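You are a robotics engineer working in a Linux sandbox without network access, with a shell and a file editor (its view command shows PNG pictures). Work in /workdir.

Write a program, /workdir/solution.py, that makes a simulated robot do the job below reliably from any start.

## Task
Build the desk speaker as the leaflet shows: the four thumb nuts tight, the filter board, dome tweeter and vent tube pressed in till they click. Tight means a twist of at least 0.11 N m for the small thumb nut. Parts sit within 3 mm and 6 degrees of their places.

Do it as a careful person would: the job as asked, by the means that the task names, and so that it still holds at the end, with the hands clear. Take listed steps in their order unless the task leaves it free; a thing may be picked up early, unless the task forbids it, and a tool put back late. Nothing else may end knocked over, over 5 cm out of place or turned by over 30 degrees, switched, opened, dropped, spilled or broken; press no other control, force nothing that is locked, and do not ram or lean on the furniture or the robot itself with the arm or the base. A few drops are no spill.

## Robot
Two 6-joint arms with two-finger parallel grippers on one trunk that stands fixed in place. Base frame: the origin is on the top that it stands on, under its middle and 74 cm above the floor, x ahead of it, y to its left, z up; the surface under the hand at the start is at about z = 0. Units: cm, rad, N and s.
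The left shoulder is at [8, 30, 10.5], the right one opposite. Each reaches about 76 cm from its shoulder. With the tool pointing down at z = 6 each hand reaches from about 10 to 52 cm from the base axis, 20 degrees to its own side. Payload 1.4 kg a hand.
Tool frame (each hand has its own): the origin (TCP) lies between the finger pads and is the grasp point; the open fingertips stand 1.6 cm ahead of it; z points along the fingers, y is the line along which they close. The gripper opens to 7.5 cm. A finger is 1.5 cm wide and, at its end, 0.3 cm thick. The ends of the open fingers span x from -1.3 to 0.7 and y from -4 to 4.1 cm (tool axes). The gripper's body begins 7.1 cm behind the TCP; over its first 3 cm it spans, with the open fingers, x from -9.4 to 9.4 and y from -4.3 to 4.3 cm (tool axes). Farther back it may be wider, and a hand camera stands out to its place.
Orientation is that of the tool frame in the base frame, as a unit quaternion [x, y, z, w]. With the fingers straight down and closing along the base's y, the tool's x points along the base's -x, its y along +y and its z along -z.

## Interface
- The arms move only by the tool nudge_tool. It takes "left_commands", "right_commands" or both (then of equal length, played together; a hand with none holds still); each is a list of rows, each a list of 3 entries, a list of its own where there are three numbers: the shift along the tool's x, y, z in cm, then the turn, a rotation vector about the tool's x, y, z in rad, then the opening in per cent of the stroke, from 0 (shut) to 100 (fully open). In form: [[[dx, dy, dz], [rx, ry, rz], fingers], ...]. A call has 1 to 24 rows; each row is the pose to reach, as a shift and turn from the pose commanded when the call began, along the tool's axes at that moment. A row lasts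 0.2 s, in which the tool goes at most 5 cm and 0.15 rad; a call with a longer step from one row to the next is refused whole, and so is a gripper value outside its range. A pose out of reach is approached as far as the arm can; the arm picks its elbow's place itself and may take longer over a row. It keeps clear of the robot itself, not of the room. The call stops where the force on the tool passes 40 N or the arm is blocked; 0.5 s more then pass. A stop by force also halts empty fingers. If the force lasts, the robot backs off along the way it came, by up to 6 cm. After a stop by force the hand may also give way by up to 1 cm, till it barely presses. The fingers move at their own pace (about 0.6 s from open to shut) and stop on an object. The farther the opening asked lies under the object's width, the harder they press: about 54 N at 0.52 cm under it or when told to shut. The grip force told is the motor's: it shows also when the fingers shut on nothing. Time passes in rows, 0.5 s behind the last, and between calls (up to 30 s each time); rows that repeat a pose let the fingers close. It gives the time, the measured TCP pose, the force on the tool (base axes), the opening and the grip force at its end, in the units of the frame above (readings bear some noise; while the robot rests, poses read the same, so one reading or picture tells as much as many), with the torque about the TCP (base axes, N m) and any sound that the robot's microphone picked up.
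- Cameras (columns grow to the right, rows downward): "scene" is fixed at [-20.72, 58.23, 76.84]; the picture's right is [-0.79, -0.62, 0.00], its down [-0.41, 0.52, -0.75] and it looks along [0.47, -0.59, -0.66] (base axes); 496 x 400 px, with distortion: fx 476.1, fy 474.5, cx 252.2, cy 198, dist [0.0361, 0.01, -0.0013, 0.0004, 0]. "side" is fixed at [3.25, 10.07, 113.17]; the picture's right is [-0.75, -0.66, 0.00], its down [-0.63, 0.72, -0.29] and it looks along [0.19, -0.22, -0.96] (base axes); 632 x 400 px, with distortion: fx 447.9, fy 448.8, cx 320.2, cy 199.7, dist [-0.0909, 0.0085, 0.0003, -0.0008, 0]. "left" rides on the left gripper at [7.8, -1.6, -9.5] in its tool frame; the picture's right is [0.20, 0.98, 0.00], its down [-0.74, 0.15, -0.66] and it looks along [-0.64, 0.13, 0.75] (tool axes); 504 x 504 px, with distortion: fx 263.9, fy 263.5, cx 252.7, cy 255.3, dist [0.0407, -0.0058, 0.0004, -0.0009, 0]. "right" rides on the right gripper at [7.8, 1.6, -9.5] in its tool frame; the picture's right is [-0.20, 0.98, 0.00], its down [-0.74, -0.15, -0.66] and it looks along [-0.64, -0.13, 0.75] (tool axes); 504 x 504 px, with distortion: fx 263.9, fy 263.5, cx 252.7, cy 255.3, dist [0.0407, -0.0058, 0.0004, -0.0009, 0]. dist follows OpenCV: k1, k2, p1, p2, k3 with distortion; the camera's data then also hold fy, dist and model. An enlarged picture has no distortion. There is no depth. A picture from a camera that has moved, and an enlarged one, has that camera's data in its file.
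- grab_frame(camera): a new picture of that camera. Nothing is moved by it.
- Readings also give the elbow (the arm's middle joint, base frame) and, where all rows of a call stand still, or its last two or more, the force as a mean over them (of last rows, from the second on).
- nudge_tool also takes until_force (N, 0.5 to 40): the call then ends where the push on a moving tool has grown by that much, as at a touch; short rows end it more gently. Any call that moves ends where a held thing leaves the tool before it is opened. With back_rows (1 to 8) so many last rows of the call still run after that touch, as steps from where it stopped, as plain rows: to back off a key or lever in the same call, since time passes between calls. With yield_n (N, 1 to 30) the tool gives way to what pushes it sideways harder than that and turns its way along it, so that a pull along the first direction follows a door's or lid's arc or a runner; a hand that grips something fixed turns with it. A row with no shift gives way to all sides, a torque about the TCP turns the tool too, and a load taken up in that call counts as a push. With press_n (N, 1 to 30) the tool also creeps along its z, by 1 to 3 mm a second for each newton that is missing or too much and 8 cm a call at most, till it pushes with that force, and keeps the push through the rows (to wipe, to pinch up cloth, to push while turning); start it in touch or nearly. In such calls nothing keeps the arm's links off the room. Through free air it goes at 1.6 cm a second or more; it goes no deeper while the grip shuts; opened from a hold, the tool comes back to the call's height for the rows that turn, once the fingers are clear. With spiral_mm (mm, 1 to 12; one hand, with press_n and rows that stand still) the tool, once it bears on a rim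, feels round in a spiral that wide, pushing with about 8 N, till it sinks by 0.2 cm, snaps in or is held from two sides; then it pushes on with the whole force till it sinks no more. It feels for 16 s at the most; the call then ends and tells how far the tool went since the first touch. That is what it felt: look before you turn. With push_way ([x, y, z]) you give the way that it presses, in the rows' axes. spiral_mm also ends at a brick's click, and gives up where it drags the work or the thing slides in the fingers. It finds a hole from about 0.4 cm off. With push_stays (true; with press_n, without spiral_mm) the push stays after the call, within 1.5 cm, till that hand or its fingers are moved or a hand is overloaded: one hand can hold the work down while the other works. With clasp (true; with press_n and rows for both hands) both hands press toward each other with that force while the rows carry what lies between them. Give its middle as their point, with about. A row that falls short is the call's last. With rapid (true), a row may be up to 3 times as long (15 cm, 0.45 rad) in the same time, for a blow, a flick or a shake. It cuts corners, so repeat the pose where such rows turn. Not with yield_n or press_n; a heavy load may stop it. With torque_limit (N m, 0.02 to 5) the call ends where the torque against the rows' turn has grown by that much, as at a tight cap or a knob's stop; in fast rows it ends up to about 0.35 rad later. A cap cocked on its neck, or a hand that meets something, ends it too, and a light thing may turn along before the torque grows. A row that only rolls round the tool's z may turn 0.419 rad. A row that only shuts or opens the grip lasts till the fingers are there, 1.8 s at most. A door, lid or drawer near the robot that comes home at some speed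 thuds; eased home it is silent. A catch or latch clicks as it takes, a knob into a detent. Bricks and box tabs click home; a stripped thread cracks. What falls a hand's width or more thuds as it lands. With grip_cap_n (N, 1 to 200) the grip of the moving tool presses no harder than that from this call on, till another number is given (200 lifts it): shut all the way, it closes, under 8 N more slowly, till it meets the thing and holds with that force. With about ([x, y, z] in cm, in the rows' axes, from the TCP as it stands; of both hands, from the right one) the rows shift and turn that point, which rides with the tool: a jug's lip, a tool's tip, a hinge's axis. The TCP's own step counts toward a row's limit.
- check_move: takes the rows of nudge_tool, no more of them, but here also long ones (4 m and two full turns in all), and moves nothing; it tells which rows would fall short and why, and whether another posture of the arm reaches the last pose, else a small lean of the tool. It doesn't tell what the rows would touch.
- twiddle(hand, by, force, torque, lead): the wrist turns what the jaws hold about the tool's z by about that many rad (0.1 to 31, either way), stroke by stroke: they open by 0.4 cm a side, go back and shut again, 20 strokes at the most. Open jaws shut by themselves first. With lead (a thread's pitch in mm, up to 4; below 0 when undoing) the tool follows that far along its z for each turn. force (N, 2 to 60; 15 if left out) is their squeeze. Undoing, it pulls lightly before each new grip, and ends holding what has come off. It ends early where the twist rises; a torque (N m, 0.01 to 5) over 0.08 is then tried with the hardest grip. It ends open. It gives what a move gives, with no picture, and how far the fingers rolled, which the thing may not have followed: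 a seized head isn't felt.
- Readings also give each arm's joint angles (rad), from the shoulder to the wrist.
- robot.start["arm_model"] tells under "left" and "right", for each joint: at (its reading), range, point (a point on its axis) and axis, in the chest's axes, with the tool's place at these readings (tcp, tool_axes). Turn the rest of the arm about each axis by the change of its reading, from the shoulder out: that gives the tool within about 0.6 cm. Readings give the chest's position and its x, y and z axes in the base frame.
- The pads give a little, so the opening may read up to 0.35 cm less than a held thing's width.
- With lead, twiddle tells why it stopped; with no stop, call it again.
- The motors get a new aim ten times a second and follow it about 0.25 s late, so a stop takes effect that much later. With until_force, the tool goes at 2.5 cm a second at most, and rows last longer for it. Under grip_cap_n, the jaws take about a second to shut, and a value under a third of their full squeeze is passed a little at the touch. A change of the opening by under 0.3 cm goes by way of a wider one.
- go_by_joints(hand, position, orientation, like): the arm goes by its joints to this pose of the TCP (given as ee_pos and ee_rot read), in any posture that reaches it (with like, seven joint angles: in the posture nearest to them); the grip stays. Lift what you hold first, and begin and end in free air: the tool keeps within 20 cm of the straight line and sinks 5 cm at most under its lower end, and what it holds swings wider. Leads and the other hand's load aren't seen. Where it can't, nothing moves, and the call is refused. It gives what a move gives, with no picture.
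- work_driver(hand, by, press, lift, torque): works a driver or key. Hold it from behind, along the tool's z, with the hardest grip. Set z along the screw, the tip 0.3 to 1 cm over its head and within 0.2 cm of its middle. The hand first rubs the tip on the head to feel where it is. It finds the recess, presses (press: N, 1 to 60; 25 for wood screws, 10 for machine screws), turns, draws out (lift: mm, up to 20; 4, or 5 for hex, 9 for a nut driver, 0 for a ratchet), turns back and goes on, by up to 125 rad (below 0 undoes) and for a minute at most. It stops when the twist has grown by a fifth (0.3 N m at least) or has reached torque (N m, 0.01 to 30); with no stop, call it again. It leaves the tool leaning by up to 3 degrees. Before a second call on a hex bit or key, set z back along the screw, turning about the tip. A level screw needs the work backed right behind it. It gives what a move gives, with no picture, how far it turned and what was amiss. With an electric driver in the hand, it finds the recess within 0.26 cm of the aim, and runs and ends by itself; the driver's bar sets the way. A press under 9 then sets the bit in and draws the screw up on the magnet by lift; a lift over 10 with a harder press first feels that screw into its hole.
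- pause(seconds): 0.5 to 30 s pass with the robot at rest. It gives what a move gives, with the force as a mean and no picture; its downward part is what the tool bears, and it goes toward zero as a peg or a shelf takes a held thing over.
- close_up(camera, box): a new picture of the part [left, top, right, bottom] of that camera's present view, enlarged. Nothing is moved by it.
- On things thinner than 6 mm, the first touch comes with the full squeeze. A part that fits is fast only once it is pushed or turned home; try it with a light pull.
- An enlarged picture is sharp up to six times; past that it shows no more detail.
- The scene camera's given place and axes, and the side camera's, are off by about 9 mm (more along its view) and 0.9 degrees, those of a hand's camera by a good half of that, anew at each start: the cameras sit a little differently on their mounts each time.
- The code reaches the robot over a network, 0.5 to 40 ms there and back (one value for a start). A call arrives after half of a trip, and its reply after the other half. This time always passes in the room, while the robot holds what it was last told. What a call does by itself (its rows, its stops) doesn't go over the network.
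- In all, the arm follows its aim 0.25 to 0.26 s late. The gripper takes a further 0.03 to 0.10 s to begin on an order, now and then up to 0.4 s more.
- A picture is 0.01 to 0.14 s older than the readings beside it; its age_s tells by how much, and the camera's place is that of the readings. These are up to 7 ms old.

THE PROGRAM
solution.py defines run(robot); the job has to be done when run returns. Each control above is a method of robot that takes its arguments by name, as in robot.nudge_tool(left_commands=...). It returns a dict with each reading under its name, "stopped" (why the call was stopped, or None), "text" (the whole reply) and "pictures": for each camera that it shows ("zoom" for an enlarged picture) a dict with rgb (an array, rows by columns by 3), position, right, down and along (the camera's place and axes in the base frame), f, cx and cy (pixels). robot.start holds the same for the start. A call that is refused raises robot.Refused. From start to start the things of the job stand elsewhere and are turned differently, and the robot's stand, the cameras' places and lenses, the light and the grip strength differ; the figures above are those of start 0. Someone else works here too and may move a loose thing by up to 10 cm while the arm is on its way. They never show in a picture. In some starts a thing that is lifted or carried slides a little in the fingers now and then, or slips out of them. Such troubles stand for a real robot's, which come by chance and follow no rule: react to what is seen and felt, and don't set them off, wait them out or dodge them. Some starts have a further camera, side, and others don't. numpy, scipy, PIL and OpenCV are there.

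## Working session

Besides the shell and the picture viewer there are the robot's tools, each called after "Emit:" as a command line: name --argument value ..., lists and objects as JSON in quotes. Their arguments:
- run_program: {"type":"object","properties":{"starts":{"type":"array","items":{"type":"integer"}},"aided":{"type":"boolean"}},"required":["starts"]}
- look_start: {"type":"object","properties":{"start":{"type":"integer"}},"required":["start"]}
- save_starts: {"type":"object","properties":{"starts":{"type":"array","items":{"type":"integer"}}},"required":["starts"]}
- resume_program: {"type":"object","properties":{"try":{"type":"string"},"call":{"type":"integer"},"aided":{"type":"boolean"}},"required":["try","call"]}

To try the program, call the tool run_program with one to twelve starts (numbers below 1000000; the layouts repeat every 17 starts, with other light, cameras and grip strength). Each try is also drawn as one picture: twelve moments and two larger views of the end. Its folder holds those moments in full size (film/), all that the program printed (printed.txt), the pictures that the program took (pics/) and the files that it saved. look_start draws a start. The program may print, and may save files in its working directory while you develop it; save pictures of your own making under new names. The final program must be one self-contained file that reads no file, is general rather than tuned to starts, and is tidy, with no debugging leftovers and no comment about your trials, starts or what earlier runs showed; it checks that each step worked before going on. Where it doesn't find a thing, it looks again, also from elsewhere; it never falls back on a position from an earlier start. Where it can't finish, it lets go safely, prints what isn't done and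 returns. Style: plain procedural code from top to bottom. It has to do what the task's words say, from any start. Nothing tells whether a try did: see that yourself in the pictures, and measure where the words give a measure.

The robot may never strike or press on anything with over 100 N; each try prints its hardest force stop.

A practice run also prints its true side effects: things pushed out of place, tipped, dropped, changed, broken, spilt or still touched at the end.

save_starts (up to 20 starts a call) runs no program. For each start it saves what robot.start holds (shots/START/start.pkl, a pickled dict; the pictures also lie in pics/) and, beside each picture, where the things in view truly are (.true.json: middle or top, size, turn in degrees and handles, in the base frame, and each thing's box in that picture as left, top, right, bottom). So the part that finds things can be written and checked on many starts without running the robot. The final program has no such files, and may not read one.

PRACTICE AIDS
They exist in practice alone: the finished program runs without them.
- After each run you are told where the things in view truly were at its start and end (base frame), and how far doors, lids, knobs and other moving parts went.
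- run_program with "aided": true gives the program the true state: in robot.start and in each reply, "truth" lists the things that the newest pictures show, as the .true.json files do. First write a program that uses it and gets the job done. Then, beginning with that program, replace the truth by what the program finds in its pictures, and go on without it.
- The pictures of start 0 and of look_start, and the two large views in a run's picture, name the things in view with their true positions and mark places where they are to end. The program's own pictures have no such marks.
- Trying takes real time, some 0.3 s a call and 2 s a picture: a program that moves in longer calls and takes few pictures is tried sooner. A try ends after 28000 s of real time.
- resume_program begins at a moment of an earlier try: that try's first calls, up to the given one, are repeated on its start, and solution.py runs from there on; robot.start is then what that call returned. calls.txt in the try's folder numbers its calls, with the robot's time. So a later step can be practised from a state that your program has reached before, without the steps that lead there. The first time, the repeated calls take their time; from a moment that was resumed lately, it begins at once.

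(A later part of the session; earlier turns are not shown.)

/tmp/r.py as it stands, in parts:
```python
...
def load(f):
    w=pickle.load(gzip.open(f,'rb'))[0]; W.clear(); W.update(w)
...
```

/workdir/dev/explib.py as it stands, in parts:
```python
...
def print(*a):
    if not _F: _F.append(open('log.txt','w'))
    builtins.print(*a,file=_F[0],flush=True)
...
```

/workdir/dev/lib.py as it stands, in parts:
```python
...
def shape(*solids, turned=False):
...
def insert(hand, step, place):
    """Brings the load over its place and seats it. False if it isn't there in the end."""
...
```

View /workdir/runs/018_start115/pics/000_scene.png

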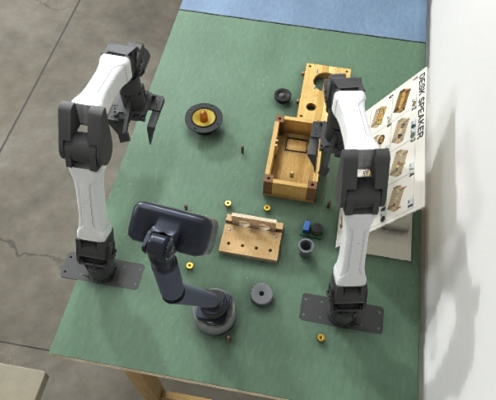

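```bash
cd /workdir; cat > /tmp/mast.py <<'E'
import sys,pickle,glob,json; sys.path.insert(0,'/workdir/dev')
import lib; from lib import *
def cam(j):
    R=np.array([j['right'],j['down'],j['along']]).T; return R,np.array(j['position'])
def proj(j,P):
    R,p=cam(j); K=np.array([[j['f'],0,j['cx']],[0,j.get('fy',j['f']),j['cy']],[0,0,1.]])
    return cv2.projectPoints(((np.array(P,float)-p)@R).reshape(-1,1,3),np.zeros(3),np.zeros(3),K,np.array(j.get('dist') or [0]*5,float))[0][:,0]
ims=[]
L=[f for f in sorted(glob.glob('/workdir/runs/018_start*/pics/000_s*.png'))]
for f in L:
    j=json.load(open(f[:-4]+'.json')); im=cv2.imread(f); u=proj(j,[(0,0,0),(0,0,45)])
    ok=all(0<a<im.shape[1] and 0<b<im.shape[0] for a,b in u)
    print(f.split('/')[3],f[-9:],np.round(j['position']),u.round(0).tolist(),ok)
E
python3 /tmp/mast.py
```

```text
018_start103 scene.png [ 44. -40. 104.] [[93.0, 246.0], [9.0, 114.0]] True
018_start103 _side.png [  8.  31. 120.] [[452.0, 316.0], [529.0, 309.0]] True
018_start105 scene.png [-15.  54.  90.] [[342.0, 289.0], [387.0, 139.0]] True
018_start105 _side.png [  -2. -109.  100.] [[240.0, 204.0], [219.0, 66.0]] True
018_start106 scene.png [ 18. 113.  75.] [[399.0, 187.0], [439.0, 31.0]] True
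018_start106 _side.png [-10.  26. 119.] [[422.0, 304.0], [480.0, 272.0]] True
018_start108 scene.png [  6.  64. 102.] [[393.0, 247.0], [462.0, 124.0]] True
018_start108 _side.png [ 62.  84. 129.] [[409.0, 130.0], [435.0, 23.0]] True
018_start110 scene.png [ 66. -32. 104.] [[86.0, 190.0], [3.0, 56.0]] True
018_start110 _side.png [ -3.  24. 123.] [[410.0, 297.0], [460.0, 286.0]] True
018_start111 scene.png [-65. -15. 115.] [[275.0, 300.0], [284.0, 172.0]] True
018_start111 _side.png [96. 37. 90.] [[323.0, 111.0], [324.0, -14.0]] False
018_start113 scene.png [ 56. -85. 103.] [[137.0, 221.0], [104.0, 71.0]] True
018_start113 _side.png [ -5. 148.  51.] [[438.0, 208.0], [449.0, 59.0]] True
018_start114 scene.png [ 57. -51.  90.] [[116.0, 203.0], [53.0, 28.0]] True
018_start114 _side.png [ -3.   7. 119.] [[351.0, 332.0], [371.0, 329.0]] True
018_start115 scene.png [-41. -14. 125.] [[226.0, 311.0], [214.0, 222.0]] True
018_start115 _side.png [114.  50. 119.] [[439.0, 160.0], [469.0, 44.0]] True
018_start116 scene.png [ -4. -37.  92.] [[141.0, 376.0], [72.0, 247.0]] True
018_start116 _side.png [ 55. -69. 117.] [[210.0, 217.0], [174.0, 100.0]] True
018_start117 scene.png [-15. -88.  91.] [[151.0, 302.0], [124.0, 126.0]] True
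018_start117 _side.png [ -7.  -9. 148.] [[310.0, 328.0], [306.0, 312.0]] True
018_start121 scene.png [209.  38. 116.] [[161.0, 99.0], [147.0, 16.0]] True
018_start121 _side.png [-17. -24. 109.] [[261.0, 329.0], [228.0, 268.0]] True
```

```bash
cd /workdir; ls; wc -l src/*
```

```text
dev
pics
runs
shots
solution.py
src
start0
    61 src/0head.py
    47 src/1arm.py
   138 src/2shapes.py
   126 src/3est.py
   187 src/4fit.py
   358 src/5see.py
   309 src/6move.py
   129 src/7survey.py
   194 src/8plan.py
   204 src/9hold.py
   395 src/9job.py
  2148 total
```

```bash
cd /workdir/src; cat 0head.py 1arm.py
```

```text
"""Builds the desk speaker: finds the parts with the hand cameras, then fits them in the leaflet's order."""
from itertools import islice, product

import cv2
import numpy as np
from scipy.ndimage import gaussian_filter1d, median_filter, minimum_filter1d
from scipy.spatial import ConvexHull
from scipy.spatial.transform import Rotation

W = {}  # All that is known of the robot and the bench during a run.


# ---------------------------------------------------------------- poses

def rx(a):
    return np.array([[1, 0, 0], [0, np.cos(a), -np.sin(a)], [0, np.sin(a), np.cos(a)]])


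def ry(a):
    return np.array([[np.cos(a), 0, np.sin(a)], [0, 1, 0], [-np.sin(a), 0, np.cos(a)]])


def rz(a):
    return np.array([[np.cos(a), -np.sin(a), 0], [np.sin(a), np.cos(a), 0], [0, 0, 1]])


def pose(R, p=0):
    T = np.eye(4)
    T[:3, :3], T[:3, 3] = R, p
    return T


def at(x, y, z, yaw=0):
    return pose(rz(yaw), (x, y, z))


def inv(T):
    return pose(T[:3, :3].T, -T[:3, :3].T @ T[:3, 3])


def apply(T, points):
    return np.asarray(points) @ T[:3, :3].T + T[:3, 3]


def twist(x):
    return pose(cv2.Rodrigues(np.array(x[3:], float))[0], x[:3])


def untwist(T):
    return np.r_[T[:3, 3], Rotation.from_matrix(T[:3, :3]).as_rotvec()]


def adjoint(T):
    R, (x, y, z) = T[:3, :3], T[:3, 3]
    A = np.zeros((6, 6))
    A[:3, :3], A[3:, 3:], A[:3, 3:] = R, R, np.array([[0, -z, y], [z, 0, -x], [-y, x, 0]]) @ R
    return A


def upright(T, z):
    return at(T[0, 3], T[1, 3], z, np.arctan2(T[1, 0] - T[0, 1], T[0, 0] + T[1, 1]))
# ---------------------------------------------------------------- the arms

HANDS = ("left", "right")
BASE = {"left": np.array([6.0, 30.0, 10.5]), "right": np.array([6.0, -30.0, 10.5])}
SIGN = {"left": np.array([-1.0, 1, 1, 1, 1, 1]), "right": np.array([1.0, 1, 1, 1, -1, -1])}
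LOW = np.array([-2.583, -1.536, 0.5, -1.536, 0.035, -2.059])
HIGH = np.array([3.019, 2.059, 3.054, 1.536, 3.107, 2.059])
LINKS = np.array([(0, 0, 0), (2, 0, 0), (0, 0, 26.405), (24.5, 0, 6.0), (0, 0, -7.4), (0, 0, 0)])
AXES = np.eye(3)[[2, 1, 1, 1, 0, 2]]
ZERO = np.array([0, 0, 1, 1, 1, 0]) * np.pi / 2
DOWN = np.diag([-1.0, 1.0, -1.0])
FLANGE = pose(DOWN, (-4.4, 0, -16.63))


def chain(hand, q, errors=None):
    """Frames of the arm's foot, of its six joints and of the tool, each shifted and turned by its error."""
    steps = [pose(turn(angle), link) for turn, angle, link in zip((rz, ry, ry, ry, rx, rz), SIGN[hand] * (q - ZERO), LINKS)]
    frames = [np.eye(4)]
    for k, step in enumerate([at(*BASE[hand]), *steps, FLANGE]):
        frames.append(frames[-1] @ step if errors is None else frames[-1] @ step @ twist(errors[k]))
    return np.array(frames[1:])


def joint_angles(hand, T):
    """Angles that bring the tool of a faultless arm to a pose; out of reach the elbow comes out straight."""
    wrist = T @ inv(FLANGE)
    x, y, z = wrist[:3, 3] - BASE[hand]
    yaw = np.arctan2(y, x)
    M = rz(-yaw) @ wrist[:3, :3]
    pitch = np.arctan2(M[0, 2], M[2, 2])
    out, up = np.hypot(x, y) - 2 + 7.4 * np.sin(pitch), z + 7.4 * np.cos(pitch)
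    upper, fore = 26.405, np.hypot(24.5, 6.0)
    bend = np.arccos(np.clip((out ** 2 + up ** 2 - upper ** 2 - fore ** 2) / (2 * upper * fore), -1, 1))
    shoulder = np.arctan2(out, up) - np.arctan2(fore * np.sin(bend), upper + fore * np.cos(bend))
    elbow = bend + np.arctan2(6.0, 24.5)
    turns = [yaw, shoulder, elbow - np.pi / 2, pitch + np.pi / 2 - shoulder - elbow, -np.arcsin(np.clip(M[1, 2], -1, 1)), np.arctan2(M[1, 0], M[1, 1])]
    return SIGN[hand] * turns + ZERO


def joint_room(q):
    return min((q - LOW).min(), (HIGH - q).min())


def camera_mount(hand):
    s = 1 if hand == "left" else -1
    axes = np.array([[0.2025 * s, -0.7385, -0.6431], [0.9792, 0.1528 * s, 0.1329 * s], [0, -0.6567, 0.7542]])
    return twist(untwist(pose(axes, (7.8, -1.62 * s, -9.48))))
```

```bash
cd /workdir/src; cat 8plan.py
```

```text
# ---------------------------------------------------------------- choosing a hand and a grip

# Grips on an upright part: x, y and height of the fingertips, turn of the closing line from the part's y, width, opening.
GRIPS = {
    "cabinet": [(-1.5, 6.4 * k, 4.6, 0, 1.2, 3.0) for k in SIDES],
    "board": [(0, 0.105, 1.2, 0, 4.79, 6.0), (0, 1.1, 1.2, np.pi / 2, 2.8, 3.9), (0, -1.6, 1.2, np.pi / 2, 2.78, 3.9)],
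    "ring": [(0, 0, 0.7, 0, 5.4, 6.6)],
    "brace": [(0, 0, 4.0, np.pi / 2, 0.9, 2.4)],
    "dowel": [(0, 0, 2.0, 0, 0.78, 2.4)],
    "baffle": [(1.93, 1.63, 0.1, 1.816, 5.75, 6.9), (2.0, -2.08, 0.1, 1.266, 6.15, 7.3), (6.2, -0.45, 0.1, 0, 3.3, 4.4),
               (-4.6, 5.52, 0.1, 0, 3.06, 4.4), (-4.6, -5.52, 0.1, 0, 3.06, 4.4)],
    "driver": [(0, 0, 3.9, 0, 2.24, 3.4)],
    "nut": [(0, 0, 0.45, 0, 1.77, 3.0)],
    "tube": [(0, 0, 3.85, 0, 4.0, 5.2)],
    "tweeter": [(0, 0, 2.05, 0, 5.2, 6.4)],
}
# Parts with a rim that can be pinched from farther off than any grip reaches: radius and height of the fingertips, opening.
RIMS = {"tweeter": (1.86, 2.25, 2.6), "driver": (4.5, 3.82, 2.4)}
TILTS = np.radians([0, 8, 16, 24, 32, 36, 40, 44, 48, 56, 64, 90, -8, -16, -24, -32, -39])
TURNS = 24


def grip_pose(grip, tilt, turn):
    """The tool's pose in the part's frame; it is tilted about its closing line, the camera's side down."""
    x, y, z, yaw = grip[:4]
    edge = np.clip(0.75 * tilt, -0.3, 0.55)
    z += max((0.68 - edge) * np.sin(tilt), (-0.4 - edge) * np.sin(tilt))
    ahead = min(0.5, grip[4] / 2 - 0.12) - 0.95 * np.cos(tilt) if tilt > 0.9 else 0
    return at(x, y, z, yaw + turn * 2 * np.pi / TURNS) @ pose(ry(-tilt) @ DOWN, (ahead, 0, 0)) @ at(-edge, 0, -1.6)


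def grips_of(kind):
    """All ways to hold a part, as (grip, tilt, turn)."""
    turns = range(TURNS) if kind == "driver" or not SYMMETRY[kind] else (0, TURNS // 2)
    return [(grip, tilt, turn) for grip in GRIPS[kind] for tilt in TILTS for turn in turns]


def rough_readings(hand, T):
    return joint_angles(hand, T) - W["x"][W[hand]["states"][OFFSET]]


def strain(hand, tools):
    """How awkward it is for an arm to take these poses; None where it can't."""
    total = 0
    for T in tools:
        q = rough_readings(hand, T)
        if joint_room(q) < 0.035:
            return None
        rooms = np.minimum(q - LOW, HIGH - q)
        total += np.sum(0.03 / rooms) + 0.15 * abs(q[5]) + 0.3 * abs(q[4] - np.pi / 2)
    return total / len(tools)


def backed(thing, T):
    """The tool drawn back from a grip until the fingertips are well above the thing."""
    rise = apply(where(thing), thing["shape"]["points"])[:, 2].max() + 1.5 - apply(T, (0, 0, 1.6))[2]
    return at(0, 0, 0.5 * rise) @ T @ at(0, 0, 0.5 * rise / T[2, 2])


def is_allowed(hand, T):
    """Whether the robot's own guard against meeting itself lets the tool get to a pose."""
    arm = np.linspace(BASE[hand][:2], T[:2, 3], 20)
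    if np.linalg.norm(arm[-1] - arm[0]) > 16 and np.linalg.norm(arm, axis=1).min() > 11:
        return True
    row = untwist(inv(W[hand]["aimed"]) @ as_read(hand, T)).tolist()
    text = call("check_move", **{hand + "_commands": [[row[:3], row[3:], 40]]})["text"]
    note("guard", hand, T[:3, 3], T[:3, 2], text[-150:])  #DEV
    return not ("robot's body" in text and "no clear posture" in text)


def is_clear(hand, tools, opening, bodies):
    """Whether an arm can take these poses with room to spare; the first is the tightest."""
    qs = [rough_readings(hand, T) for T in tools]
    return (clearance(hand, qs, hand_points(hand, opening), bodies, tools).min() > 0
            and all(joint_room(q) > 0.2 or joint_room(readings_for(hand, T)) > 0.02 for q, T in zip(qs, tools)) and is_allowed(hand, tools[0]))


def hidden(hand, tool, body, T, bodies):
    """The share of a body that a hand's camera can't see from a pose of the tool."""
    back = inv(tool @ camera_mount(hand))
    points = apply(back, edge_points(body, T, 0)[:, :3])
    return np.mean(cast([(other, back @ B) for other, B in bodies], points / points[:, 2:])[0] < points[:, 2] - 0.5)


def distaste(thing, hand, grip, turn):
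    """What speaks against a grip from the ones that have failed on this thing."""
    return sum(0.4 + (way[0] == grip) * max(0, np.cos((way[2] - turn) * 2 * np.pi / TURNS)) ** 4 for who, way in thing["failed"] if who == hand)


def choose(thing, start, goal, height):
    """The easiest way for one hand to take a thing from a pose and lower it from a height to a goal, or None."""
    kind, offers, checked, best = thing["kind"], [], {}, None
    there = dict(thing, on=None, T=start @ inv(twist(W["x"][thing["slot"]])))
    step = TURNS // SYMMETRY[kind] if SYMMETRY[kind] else 1
    for hand in HANDS:
        ends = {}
        for way in grips_of(kind):
            G = grip_pose(*way)
            if (start @ G)[2, 2] < -0.3:
                ends[way, 0] = [start @ G, backed(there, start @ G)]
            if (goal @ G)[2, 2] < -0.3:
                ends[way, 1] = [goal @ G, at(0, 0, height) @ goal @ G]
        costs = {key: strain(hand, tools) for key, tools in ends.items()}
        for ((grip, tilt, turn), end), cost in costs.items():
            for other in range(turn % step, TURNS, step) if end == 0 and cost is not None else ():
                keys = ((grip, tilt, turn), 0), ((grip, tilt, other), 1)
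                if costs.get(keys[1]) is not None:
                    total = cost + costs[keys[1]] + 1.5 * abs(tilt) + 0.4 * GRIPS[kind].index(grip) + 0.2 * (hand != W["working"])
                    offers.append((total + distaste(thing, hand, grip, turn), hand, [(key, ends[key]) for key in keys]))
    around_it = {hand: obstacles(hand, thing, arms=False) for hand in HANDS}
    for total, hand, legs in sorted(offers, key=lambda offer: offer[0]):
        if best and total >= best["cost"]:
            break
        for key, (low, high) in legs:
            (grip, _, _), end = key
            if (hand, key) not in checked:
                tools = [low @ twist(untwist(inv(low) @ high) * share) for share in (0, 0.25, 0.6, 1)]
                clear = is_clear(hand, tools, grip[5] - 0.4 * end, around_it[hand] + [(thing["shape"], start)] * (1 - end))
                checked[hand, key] = np.inf if not clear else 0 if end else 3 * hidden(hand, high, thing["shape"], start, around_it[hand])
            total += checked[hand, key]
            if total == np.inf:
                break
        if total < (best["cost"] if best else np.inf):
            G = grip_pose(*legs[0][0][0])
            best = dict(hand=hand, grip=G, width=grip[4], opening=grip[5], goal=legs[1][1][0] @ inv(G), cost=total, way=legs[0][0][0])
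    return best


def free_spots(thing):
    """Bare places on the mat with room for a thing, the handiest first."""
    radius = min(7.5, np.linalg.norm(thing["shape"]["points"][:, :2], axis=1).max())
    cells = CELLS[(W["space"] > radius + 1) & np.all(CELLS[:, :2] % 3 == 0, 1)]
    room = distances(cells + (0, 0, 0.5), obstacles("left", thing, arms=False), radius + 5) - radius
    reach = np.array([np.linalg.norm(cells[:, :2] - BASE[hand][:2], axis=1) for hand in HANDS])
    own, far = (np.argmin([np.linalg.norm(where(t)[:3, 3] - BASE[hand]) for hand in HANDS]) for t in (thing, one("cabinet")))
    stretch = 3 * np.abs(reach.min(0) - 28) if thing["kind"] == "cabinet" else np.maximum(np.abs(reach[[own, far]] - 32), 6).sum(0)
    cost = stretch - 2 * room + 2 * np.maximum(18 - cells[:, 0], 0) + 2 * np.maximum(24 - reach.min(0), 0)
    return cells[room > 2][np.argsort(cost[room > 2])]


def has_room(thing, T, bodies, room=1.2):
    points = edge_points(thing["shape"], T, 0)
    return distances(points, bodies).min() > room and on_grid(W["space"], points).min() > 0


def is_lying(thing):
    return where(thing)[2, 2] < 0.5


def stops_for(thing, room):
    """Poses in which a thing can rest on the mat for a while, the handiest first."""
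    yaws = np.arange(0, 2 * np.pi, np.pi / 6) if SYMMETRY[thing["kind"]] in (1, 2) or is_lying(thing) else [0]
    bodies, rest = obstacles("left", thing, arms=False), LYING[thing["kind"]] if is_lying(thing) else np.eye(4)
    return (T for T in (at(x, y, 0, yaw) @ rest for x, y, _ in free_spots(thing)[:60] for yaw in yaws) if has_room(thing, T, bodies, room))


def plan(thing, goal, height):
    """The next move toward a goal: straight there, or to a free spot from which the goal can be reached."""
    start = where(thing)
    way = choose(thing, start, goal, height)
    if way:
        return dict(way, final=True)
    for stop in islice(stops_for(thing, 1.2), 300) if choose(thing, start, start, 3) else ():
        way = choose(thing, start, stop, 3)
        if way and choose(thing, stop, goal, height):
            return dict(way, final=False)
    return None


def rim_pinches(thing, hand, bodies):
    """Poses of the tool, nearly level and closing up and down, in which the fingertips reach round a part's rim."""
    start, (radius, z, opening) = where(thing), RIMS[thing["kind"]]
    bearing = np.arctan2(*(start[:2, 3] - BASE[hand][:2])[::-1])
    for pitch, skew, side in product(np.radians([19, 22, 25, 28]), (0, -0.12, 0.12), SIDES):
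        T = at(*start[:2, 3], 0, bearing + skew) @ pose(ry(pitch - np.pi / 2) @ rz(side * np.pi / 2) @ DOWN, (-radius, 0, z)) @ at(0, 0, -1.6)
        tools = [T, T @ at(0, 0, -4)]
        if strain(hand, tools) and is_clear(hand, tools, opening, bodies + [(thing["shape"], start)]):
            yield T


def plan_drag(thing):
    """Hand, pinch and shift with which a part that no grip reaches can be drawn to where one does, or None."""
    start, opening = where(thing), RIMS[thing["kind"]][2]
    for hand in sorted(HANDS, key=lambda hand: np.linalg.norm(start[:3, 3] - BASE[hand])):
        bodies = obstacles(hand, thing, arms=False)
        for T, length, heading in product(islice(rim_pinches(thing, hand, bodies), 4), (16, 12, 8), (0, 0.3, -0.3, 0.6, -0.6)):
            pull = -length * rz(np.arctan2(T[1, 2], T[0, 2]) + heading)[:, 0]
            moves = [at(*pull * share) for share in (1, 0.8, 0.55, 0.3)]
            tools = [moves[0] @ T @ at(0, 0, -4)] + [move @ T for move in moves]
            if (all(distances(edge_points(thing["shape"], move @ start, 0), bodies).min() > 1 for move in moves)
                    and on_grid(W["space"], np.array([(move @ start)[:3, 3] for move in moves[:2]])).min() > 1.5
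                    and strain(hand, tools) and is_clear(hand, tools, opening, bodies) and choose(thing, moves[0] @ start, moves[0] @ start, 3)):
                return hand, inv(start) @ T, moves[0]
    return None
```

```bash
cd /workdir/src; cat 6move.py
```

```text
# ---------------------------------------------------------------- moving without hitting anything

STROKE = 7.5
SHAKE = np.array([0.014, 0.02, -0.018, 0.018, 0.014, 0.014])
# How far the tool sweeps, in cm, for one rad of each joint.
SWEEP = np.array([45, 45, 35, 22, 18, 12])
# Lift of the forearm and fold of the arm, in rad, that a path may take to get over things.
DETOURS = [(0, 0), (0.1, 0.06), (0.2, 0.12), (0.1, 0.3), (0.35, 0.2), (0.25, 0.45), (0.55, 0.35), (0.4, 0.7), (0.75, 0.6)]
# Postures for an idle arm: outward turn, reach, height and tilt.
PARKING = [(turn, reach, 26, 0.6) for turn, reach in ((0.7, 30), (0.35, 30), (0, 30), (0, 36), (-0.2, 36), (-0.5, 36))]
PARKING += [(turn, *rest) for turn in (0.6, 0.3, 0.15, 0, -0.2) for rest in ((34, 44, 1.15), (42, 36, 1.0), (50, 34, 1.1))]


def call(name, **arguments):
    reply = getattr(W["robot"], name)(**arguments)
    if "left_ee_pos" in reply:
        read_arms(reply)
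    heard = str(reply.get("heard"))
    if "snap" in heard or "pop" in heard:
        W["clicked"] = "pop" not in heard
    note_call(name, arguments, reply)  #DEV
    return reply


def hand_points(hand, gap):
    """Points on the fingers, the gripper's body and its camera, each with the room that it needs."""
    points, sections = [], np.array(FINGER)
    for z in (1.6, 1.1, 0.5, -0.2, -0.9, -1.8, -2.8, -3.9, -5.1, -6.6):
        back, inner, outer = (np.interp(-z, -sections[:, 0], column) for column in sections.T[1:])
        points += [(x, k * (gap / 2 + y), z, 0.17 - 0.06 * z) for x in np.linspace(0.68, back, 2 + int(0.7 - back))
                   for y in (inner, outer) for k in SIDES]
    points += [(x, y, z, 0.8) for x in np.linspace(-9.4, 5, 8) for y in (-4.2, -1.4, 1.4, 4.2) for z in (-7.1, -12) if x < 0 or abs(y) < 2 or z < -8]
    housing = apply(camera_mount(hand), [(x, y, z) for x in (-2.2, 0, 2.2) for y in (-2.2, 0, 2.2) for z in (0, -2.5)])
    return np.vstack([points, np.c_[housing, np.full(len(housing), 0.8)]])


def edge_points(body, T, room):
    """Points along the edges of a body, thinned out, each with the room that it needs."""
    a, b = body["points"][body["ends"][:, 0]], body["points"][body["ends"][:, 1]]
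    points = np.vstack([a + (b - a) * share for share in np.linspace(0, 1, 16)])
    points = points[np.unique(np.round(points / min(1.5, body["radius"] / 3)), axis=0, return_index=True)[1]]
    return np.c_[apply(T, points), np.full(len(points), room)]


def arm_points(frames):
    """Balls along the upper arm, the forearm and the wrist."""
    balls = [(2, (0, 0, 15)), (2, (0, 0, 21)), (3, (0, 0, 0)), *[(3, (x, 0, 6)) for x in (4, 9.5, 15, 20.5, 26)], (5, (0, 0, 0)), (6, (0, 0, -4))]
    return np.array([(*apply(frames[k], point), 5.0) for k, point in balls])


def arm_bodies(hand, q, berth=1.0):
    """An arm's moving links and its hand, grown by a share of the distance that the robot keeps between its arms."""
    bodies = zip([*LIMBS[1:], W[hand]["shape"]], berth * np.array([3, 4, 5, 5, 6]), true_chain(hand, q)[0][[2, 3, 4, 5, 7]])
    return [(dict(body, planes=body["planes"] - np.float32([0, 0, 0, by]), radius=body["radius"] + by), T) for body, by, T in bodies]


def obstacles(hand, skip=None, arms=True, berth=1.0):
    """What a hand has to keep clear of; without arms, the other arm is taken to be out of the way."""
    other = HANDS[hand == "left"]
    bodies = W["fixtures"] + limbs(hand)[:1] + limbs(other)[:1] + (arm_bodies(other, W[other]["q"], berth) if arms else [])
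    bodies += [(body, at(*BASE[side][:2], 0)) for body, side in zip(KEEP_OUT, (hand, other))]
    return bodies + [(thing["shape"], where(thing)) for thing in known() if thing is not skip and thing is not W[hand]["load"]]


def on_grid(field, points):
    cell = np.clip(np.round(points[:, :2] - CELLS[0, :2]).astype(int), 0, (len(GRID_X) - 1, len(GRID_Y) - 1))
    return field.reshape(len(GRID_X), -1)[cell[:, 0], cell[:, 1]]


def distances(points, bodies, limit=7.0, walls=True):
    """From each point to the nearest body or tall obstacle."""
    nearest = np.full(len(points), limit, float)
    if walls:
        nearest = np.minimum(limit, np.maximum(on_grid(W["to tall"], points), points[:, 2] - on_grid(W["tall"], points)))
    for body, T in bodies:
        local = (points[:, :3] - T[:3, 3]) @ T[:3, :3]
        near = np.nonzero(np.linalg.norm(local - body["middle"], axis=1) < body["radius"] + limit)[0]
        if len(near):
            d = local[near].astype(np.float32) @ body["planes"][:, :3].T + np.where(body["lids"], -1e3, body["planes"][:, 3])
            d = np.maximum.reduceat(d, body["starts"], axis=1)
            for h in np.nonzero(body["hole"])[0]:
                d[:, :h] = np.maximum(d[:, :h], -d[:, h:h + 1])
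            nearest[near] = np.minimum(nearest[near], d[:, ~body["hole"]].min(1))
    return nearest


def clearance(hand, qs, points, bodies, tools=None, floors=0.0):
    """For each posture, how much more room than it needs the arm has; points ride with the tool."""
    chains = [true_chain(hand, q)[0] for q in qs]
    tools = [frames[-1] for frames in chains] if tools is None else tools
    riding = np.vstack([np.c_[apply(T, points[:, :3]), points[:, 3]] for T in tools])
    balls = np.vstack([arm_points(frames) for frames in chains])
    rooms = [(distances(p, bodies, limit) - p[:, 3]).reshape(len(qs), -1).min(1) for p, limit in ((riding, 3.0), (balls, 7.0))]
    by_shoulder = np.array([apply(inv(frames[2]) @ T, points[:, :3]) for frames, T in zip(chains, tools)])
    rooms.append(((np.abs(by_shoulder - LIMBS[1]["middle"]) - np.ptp(LIMBS[1]["points"], axis=0) / 2).max(2) - points[:, 3]).min(1))
    return np.min(rooms + [(p[:, 2] - p[:, 3]).reshape(len(qs), -1).min(1) - floors for p in (riding, balls)], 0)


def riding_points(hand):
    arm = W[hand]
    points = hand_points(hand, max(arm["gap"], arm["opening"]))
    if not arm["load"]:
        return points
    return np.vstack([points, edge_points(arm["load"]["shape"], relative(arm, arm["load"])[0], 1.8 if arm["load"]["kind"] == "cabinet" else 0.2)])


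def filled(corners):
    """Joint readings, close together, along straight legs from corner to corner."""
    return np.vstack([np.linspace(a, b, 2 + int(np.abs(b - a) @ SWEEP / 2.5)) for a, b in zip(corners, corners[1:])])


def is_free(trip, *corners):
    """Whether a path keeps its distance from everything; less is asked near the trip's ends."""
    path = filled(corners)
    apart = np.abs(path[:, None] - trip["ends"]) @ SWEEP
    needed, floors = np.minimum(trip["margin"], (trip["rooms"] + 0.12 * apart).min(1)), np.minimum(4.0, (trip["lows"] + 0.15 * apart).min(1))
    return all(np.all(clearance(trip["hand"], path[k::4], trip["points"], trip["bodies"], None, floors[k::4]) >= needed[k::4])
               for k in (2, 0, 1, 3) if k < len(path))


def explore(trip):
    """Grows trees of free legs from both ends of a trip until they meet. Returns the corners, or None."""
    trees, rng = [[[q]] for q in trip["ends"]], W["rng"]
    for n in range(700):
        own, other = trees[n % 2], trees[1 - n % 2]
        target = posture(trip["hand"], *rng.uniform((-2.2, 16, 8, -0.2, -1.9), (2.2, 44, 34, 0.9, 1.9)))
        if n % 3:
            target = own[rng.integers(len(own))][-1] + rng.normal(0, 5 / SWEEP)
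        near = min(own, key=lambda way: np.abs(way[-1] - target) @ SWEEP)
        q = np.clip(near[-1] + (target - near[-1]) * min(1, 30 / (np.abs(target - near[-1]) @ SWEEP)), *trip["limits"])
        if (chain(trip["hand"], q)[-1, 2, 2] < -0.2 or n % 3) and is_free(trip, near[-1], q):
            own.append(near + [q])
            across = min(other, key=lambda way: np.abs(way[-1] - q) @ SWEEP)
            if is_free(trip, q, across[-1]):
                return (own[-1] + across[::-1])[::1 - 2 * (n % 2)]
    return None


def route(hand, goal, margin):
    """A path of joint readings from where the arm is to a goal that keeps this margin, or None."""
    ends, points, bodies = np.array([W[hand]["q"], goal]), riding_points(hand), obstacles(hand, berth=min(1.0, margin))
    trip = dict(hand=hand, ends=ends, points=points, bodies=bodies, margin=margin, limits=(LOW + 0.07, HIGH - 0.07),
                rooms=np.minimum(margin, clearance(hand, ends, points, bodies)) - 0.15,
                lows=[max(0, apply(where(dict(hand=hand, q=q)), points[:, :3])[:, 2].min() - 2.5) for q in ends])
    if trip["rooms"][1] < -1.2:
        note("goal blocked", trip["rooms"])  #DEV
        return None
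    detours = [np.array([0, -fold, fold - lift, lift * 0.8, 0, 0]) for lift, fold in DETOURS]
    for pair in [(d, d) for d in detours] + [pair for d in detours[2:] for pair in ((d, detours[0]), (detours[0], d))]:
        corners = [ends[0], *np.clip(ends + pair, *trip["limits"]), goal]
        if is_free(trip, *corners):
            return filled(corners)
    corners = explore(trip)
    note("explore", margin, corners and len(corners))  #DEV
    if corners is None:
        return None
    kept = [0]
    while kept[-1] < len(corners) - 1:
        kept.append(next(k for k in range(len(corners) - 1, kept[-1], -1) if k == kept[-1] + 1 or is_free(trip, corners[kept[-1]], corners[k])))
    return filled([corners[k] for k in kept])


def between(A, B, count):
    way = untwist(inv(A) @ B)
    return [A @ twist(way * (k + 1) / count) for k in range(count)]


def nudge(hand, poses, openings=None, **options):
    """Commands the tool, as the arm reads it, through these poses, and keeps track of where the command has got to."""
    arm, steps, fingers, scale = W[hand], [], [], 3 if "rapid" in options else 1
    for before, T, opening in zip([arm["aimed"]] + poses, poses, openings or [arm["opening"]] * len(poses)):
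        way = untwist(inv(before) @ T) / scale
        steps += between(before, T, 1 + int(max(np.linalg.norm(way[:3]) / 4.8, np.linalg.norm(way[3:]) / 0.145)))
        fingers += [min(100.0, 100 * opening / STROKE)] * (len(steps) - len(fingers))
        arm["opening"] = opening
    for first in range(0, len(steps), 24):
        start, part = arm["aimed"], steps[first:first + 24]
        rows = [[row[:3].tolist(), row[3:].tolist(), f] for row, f in zip((untwist(inv(start) @ T) for T in part), fingers[first:])]
        reply = call("nudge_tool", **{hand + "_commands": rows}, **options)
        here, arm["aimed"] = chain(hand, arm["q"])[-1], part[-1]
        reply["whole"] = not reply["stopped"] and "out of reach" not in reply["text"]
        if "row's line" in reply["text"]:
            passed = [start] + [T for a, b in zip([start] + part, part) for T in between(a, b, 12)]
            arm["aimed"] = min(passed, key=lambda T: np.linalg.norm(T[:3, 3] - here[:3, 3]))
        elif not reply["whole"]:
            arm["aimed"] = here
        if not reply["whole"]:
            break
    return reply


def take_up_sag(hand, slack=0.5):
    """In free air, counts further moves from where the tool is, if that is off its aim by more than friction explains."""
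    arm = W[hand]
    here = chain(hand, arm["q"])[-1]
    off = untwist(inv(arm["aimed"]) @ here)
    if max(np.linalg.norm(off[:3]), 20 * np.linalg.norm(off[3:])) > slack:
        if slack: note("sag", off)  #DEV
        arm["aimed"] = here


def follow(hand, path):
    """Runs along a path, easing in and out. False if the arm was stopped."""
    tools = [chain(hand, q)[-1] for q in path]
    pace = (3.4, 0.11) if W[hand]["load"] else (4.2, 0.125)
    steps = [untwist(inv(a) @ b) for a, b in zip(tools, tools[1:])]
    marks = np.r_[0, np.cumsum([max(np.linalg.norm(s[:3]) / pace[0], np.linalg.norm(s[3:]) / pace[1], 1e-6) for s in steps])]
    for part in np.array_split(np.linspace(0, marks[-1], 601), 1 + int(marks[-1] / 21.5)):
        count = 3 + int(part[-1] - part[0])
        speed = np.minimum(1, np.minimum(np.arange(count) + 1, count - np.arange(count)) / 2)
        along = part[0] + (part[-1] - part[0]) * np.cumsum(speed) / speed.sum()
        qs = np.array([np.interp(along, marks, column) for column in path.T]).T
        take_up_sag(hand)
        if not nudge(hand, [chain(hand, q)[-1] for q in qs])["whole"]:
            return False
    take_up_sag(hand)
    return True


def has_slipped(hand):
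    return W[hand]["load"] is not None and W[hand]["gap"] < W[hand]["load"]["way"]["width"] - 0.55


def travel(hand, goal, margins=(1.0, 0.3)):
    """Takes the arm through free air to these joint readings. After a stop it tries a wider berth first."""
    if joint_room(goal) < 0:
        note("travel", hand, goal, "out of range")  #DEV
        return False
    other = HANDS[hand == "left"]
    if hand == W["working"] and in_the_way(other, W[other]["q"], goal):
        note("MAKEWAY", other)  #DEV
        park(other, goal)
    for tries in (margins, (2.0, *margins)):
        path = next((path for path in (route(hand, goal, margin) for margin in tries) if path is not None), None)
        note("travel", hand, goal, "no route" if path is None else len(path))  #DEV
        if path is None or has_slipped(hand):
            return False
        if follow(hand, path):
            return True
    return False


def as_read(hand, T):
    return chain(hand, readings_for(hand, T))[-1]


def line(hand, T, step, most=24):
    """Poses on the straight way to where the tool really is at T, so many cm apart."""
    start, end = W[hand]["aimed"], as_read(hand, T)
    way = untwist(inv(start) @ end)
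    return between(start, end, min(most, 1 + int(max(np.linalg.norm(way[:3]) / step, np.linalg.norm(way[3:]) / 0.06))))


def shift(hand, T, step=1.2, **options):
    return nudge(hand, line(hand, T, step), **options)


def land(hand, T, step=1.2):
    """Goes to a pose and shakes off the joints' friction there; what is left over is the arm's sag. False if something holds the tool up."""
    q = readings_for(hand, T)
    reply = nudge(hand, line(hand, T, step, 14) + [chain(hand, q + SHAKE * share)[-1] for share in (1, -0.9, 0.75, -0.6, 0.45, -0.3, 0.15, 0)])
    if where(W[hand])[2, 3] > T[2, 3] + 0.6 and reply[hand + "_ft_force"][2] > 3.5:
        note("HELDUP")  #DEV
        return False
    take_up_sag(hand, 0)
    return True


def rise(hand, height, step=1.2):
    """Lifts the tool straight up, as far as the arm's reach allows."""
    T = where(W[hand])
    while height > 0.3 and joint_room(readings_for(hand, at(0, 0, height) @ T)) < 0:
        height -= 0.3
    return shift(hand, at(0, 0, height) @ T, step)


def set_fingers(hand, opening, **options):
    W[hand]["opening"] = min(opening, STROKE)
    return nudge(hand, [W[hand]["aimed"]] * 2, **options)


def posture(hand, turn, reach, height, tilt, roll=0.0):
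    """Joint readings for the tool at a turn about the shoulder, a reach from it and a height, tilted outward."""
    T = at(*BASE[hand][:2], 0, turn) @ pose(ry(-tilt) @ rz(roll) @ DOWN, (reach, 0, height))
    return joint_angles(hand, T) - W["x"][W[hand]["states"][OFFSET]]


def in_the_way(hand, q, goal):
    """Whether an arm in a posture hinders the other from taking its goal posture and from rising there."""
    other = HANDS[hand == "left"]
    frames, points = true_chain(other, goal)[0], riding_points(other)
    points = np.vstack([np.c_[apply(frames[-1], points[:, :3]), points[:, 3]], arm_points(frames)])
    return (distances(np.vstack([points, points + (0, 0, 3, 0)]), arm_bodies(hand, q), 8.0, False) - np.tile(points[:, 3], 2)).min() < 1


def park(hand, goal=None):
    """Lifts an arm out of the other's way, and clear of the posture that the other is to take."""
    outward = 1 if hand == "left" else -1
    for turn, *rest in PARKING:
        q = posture(hand, outward * turn, *rest)
        if (goal is None or not in_the_way(hand, q, goal)) and clearance(hand, [q], riding_points(hand), obstacles(hand))[0] > 1.5 and travel(hand, q):
            return


def use(hand):
    """Clears the way for a hand."""
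    idle, W["working"] = W["working"], hand
    if idle not in (None, hand):
        park(idle)
```

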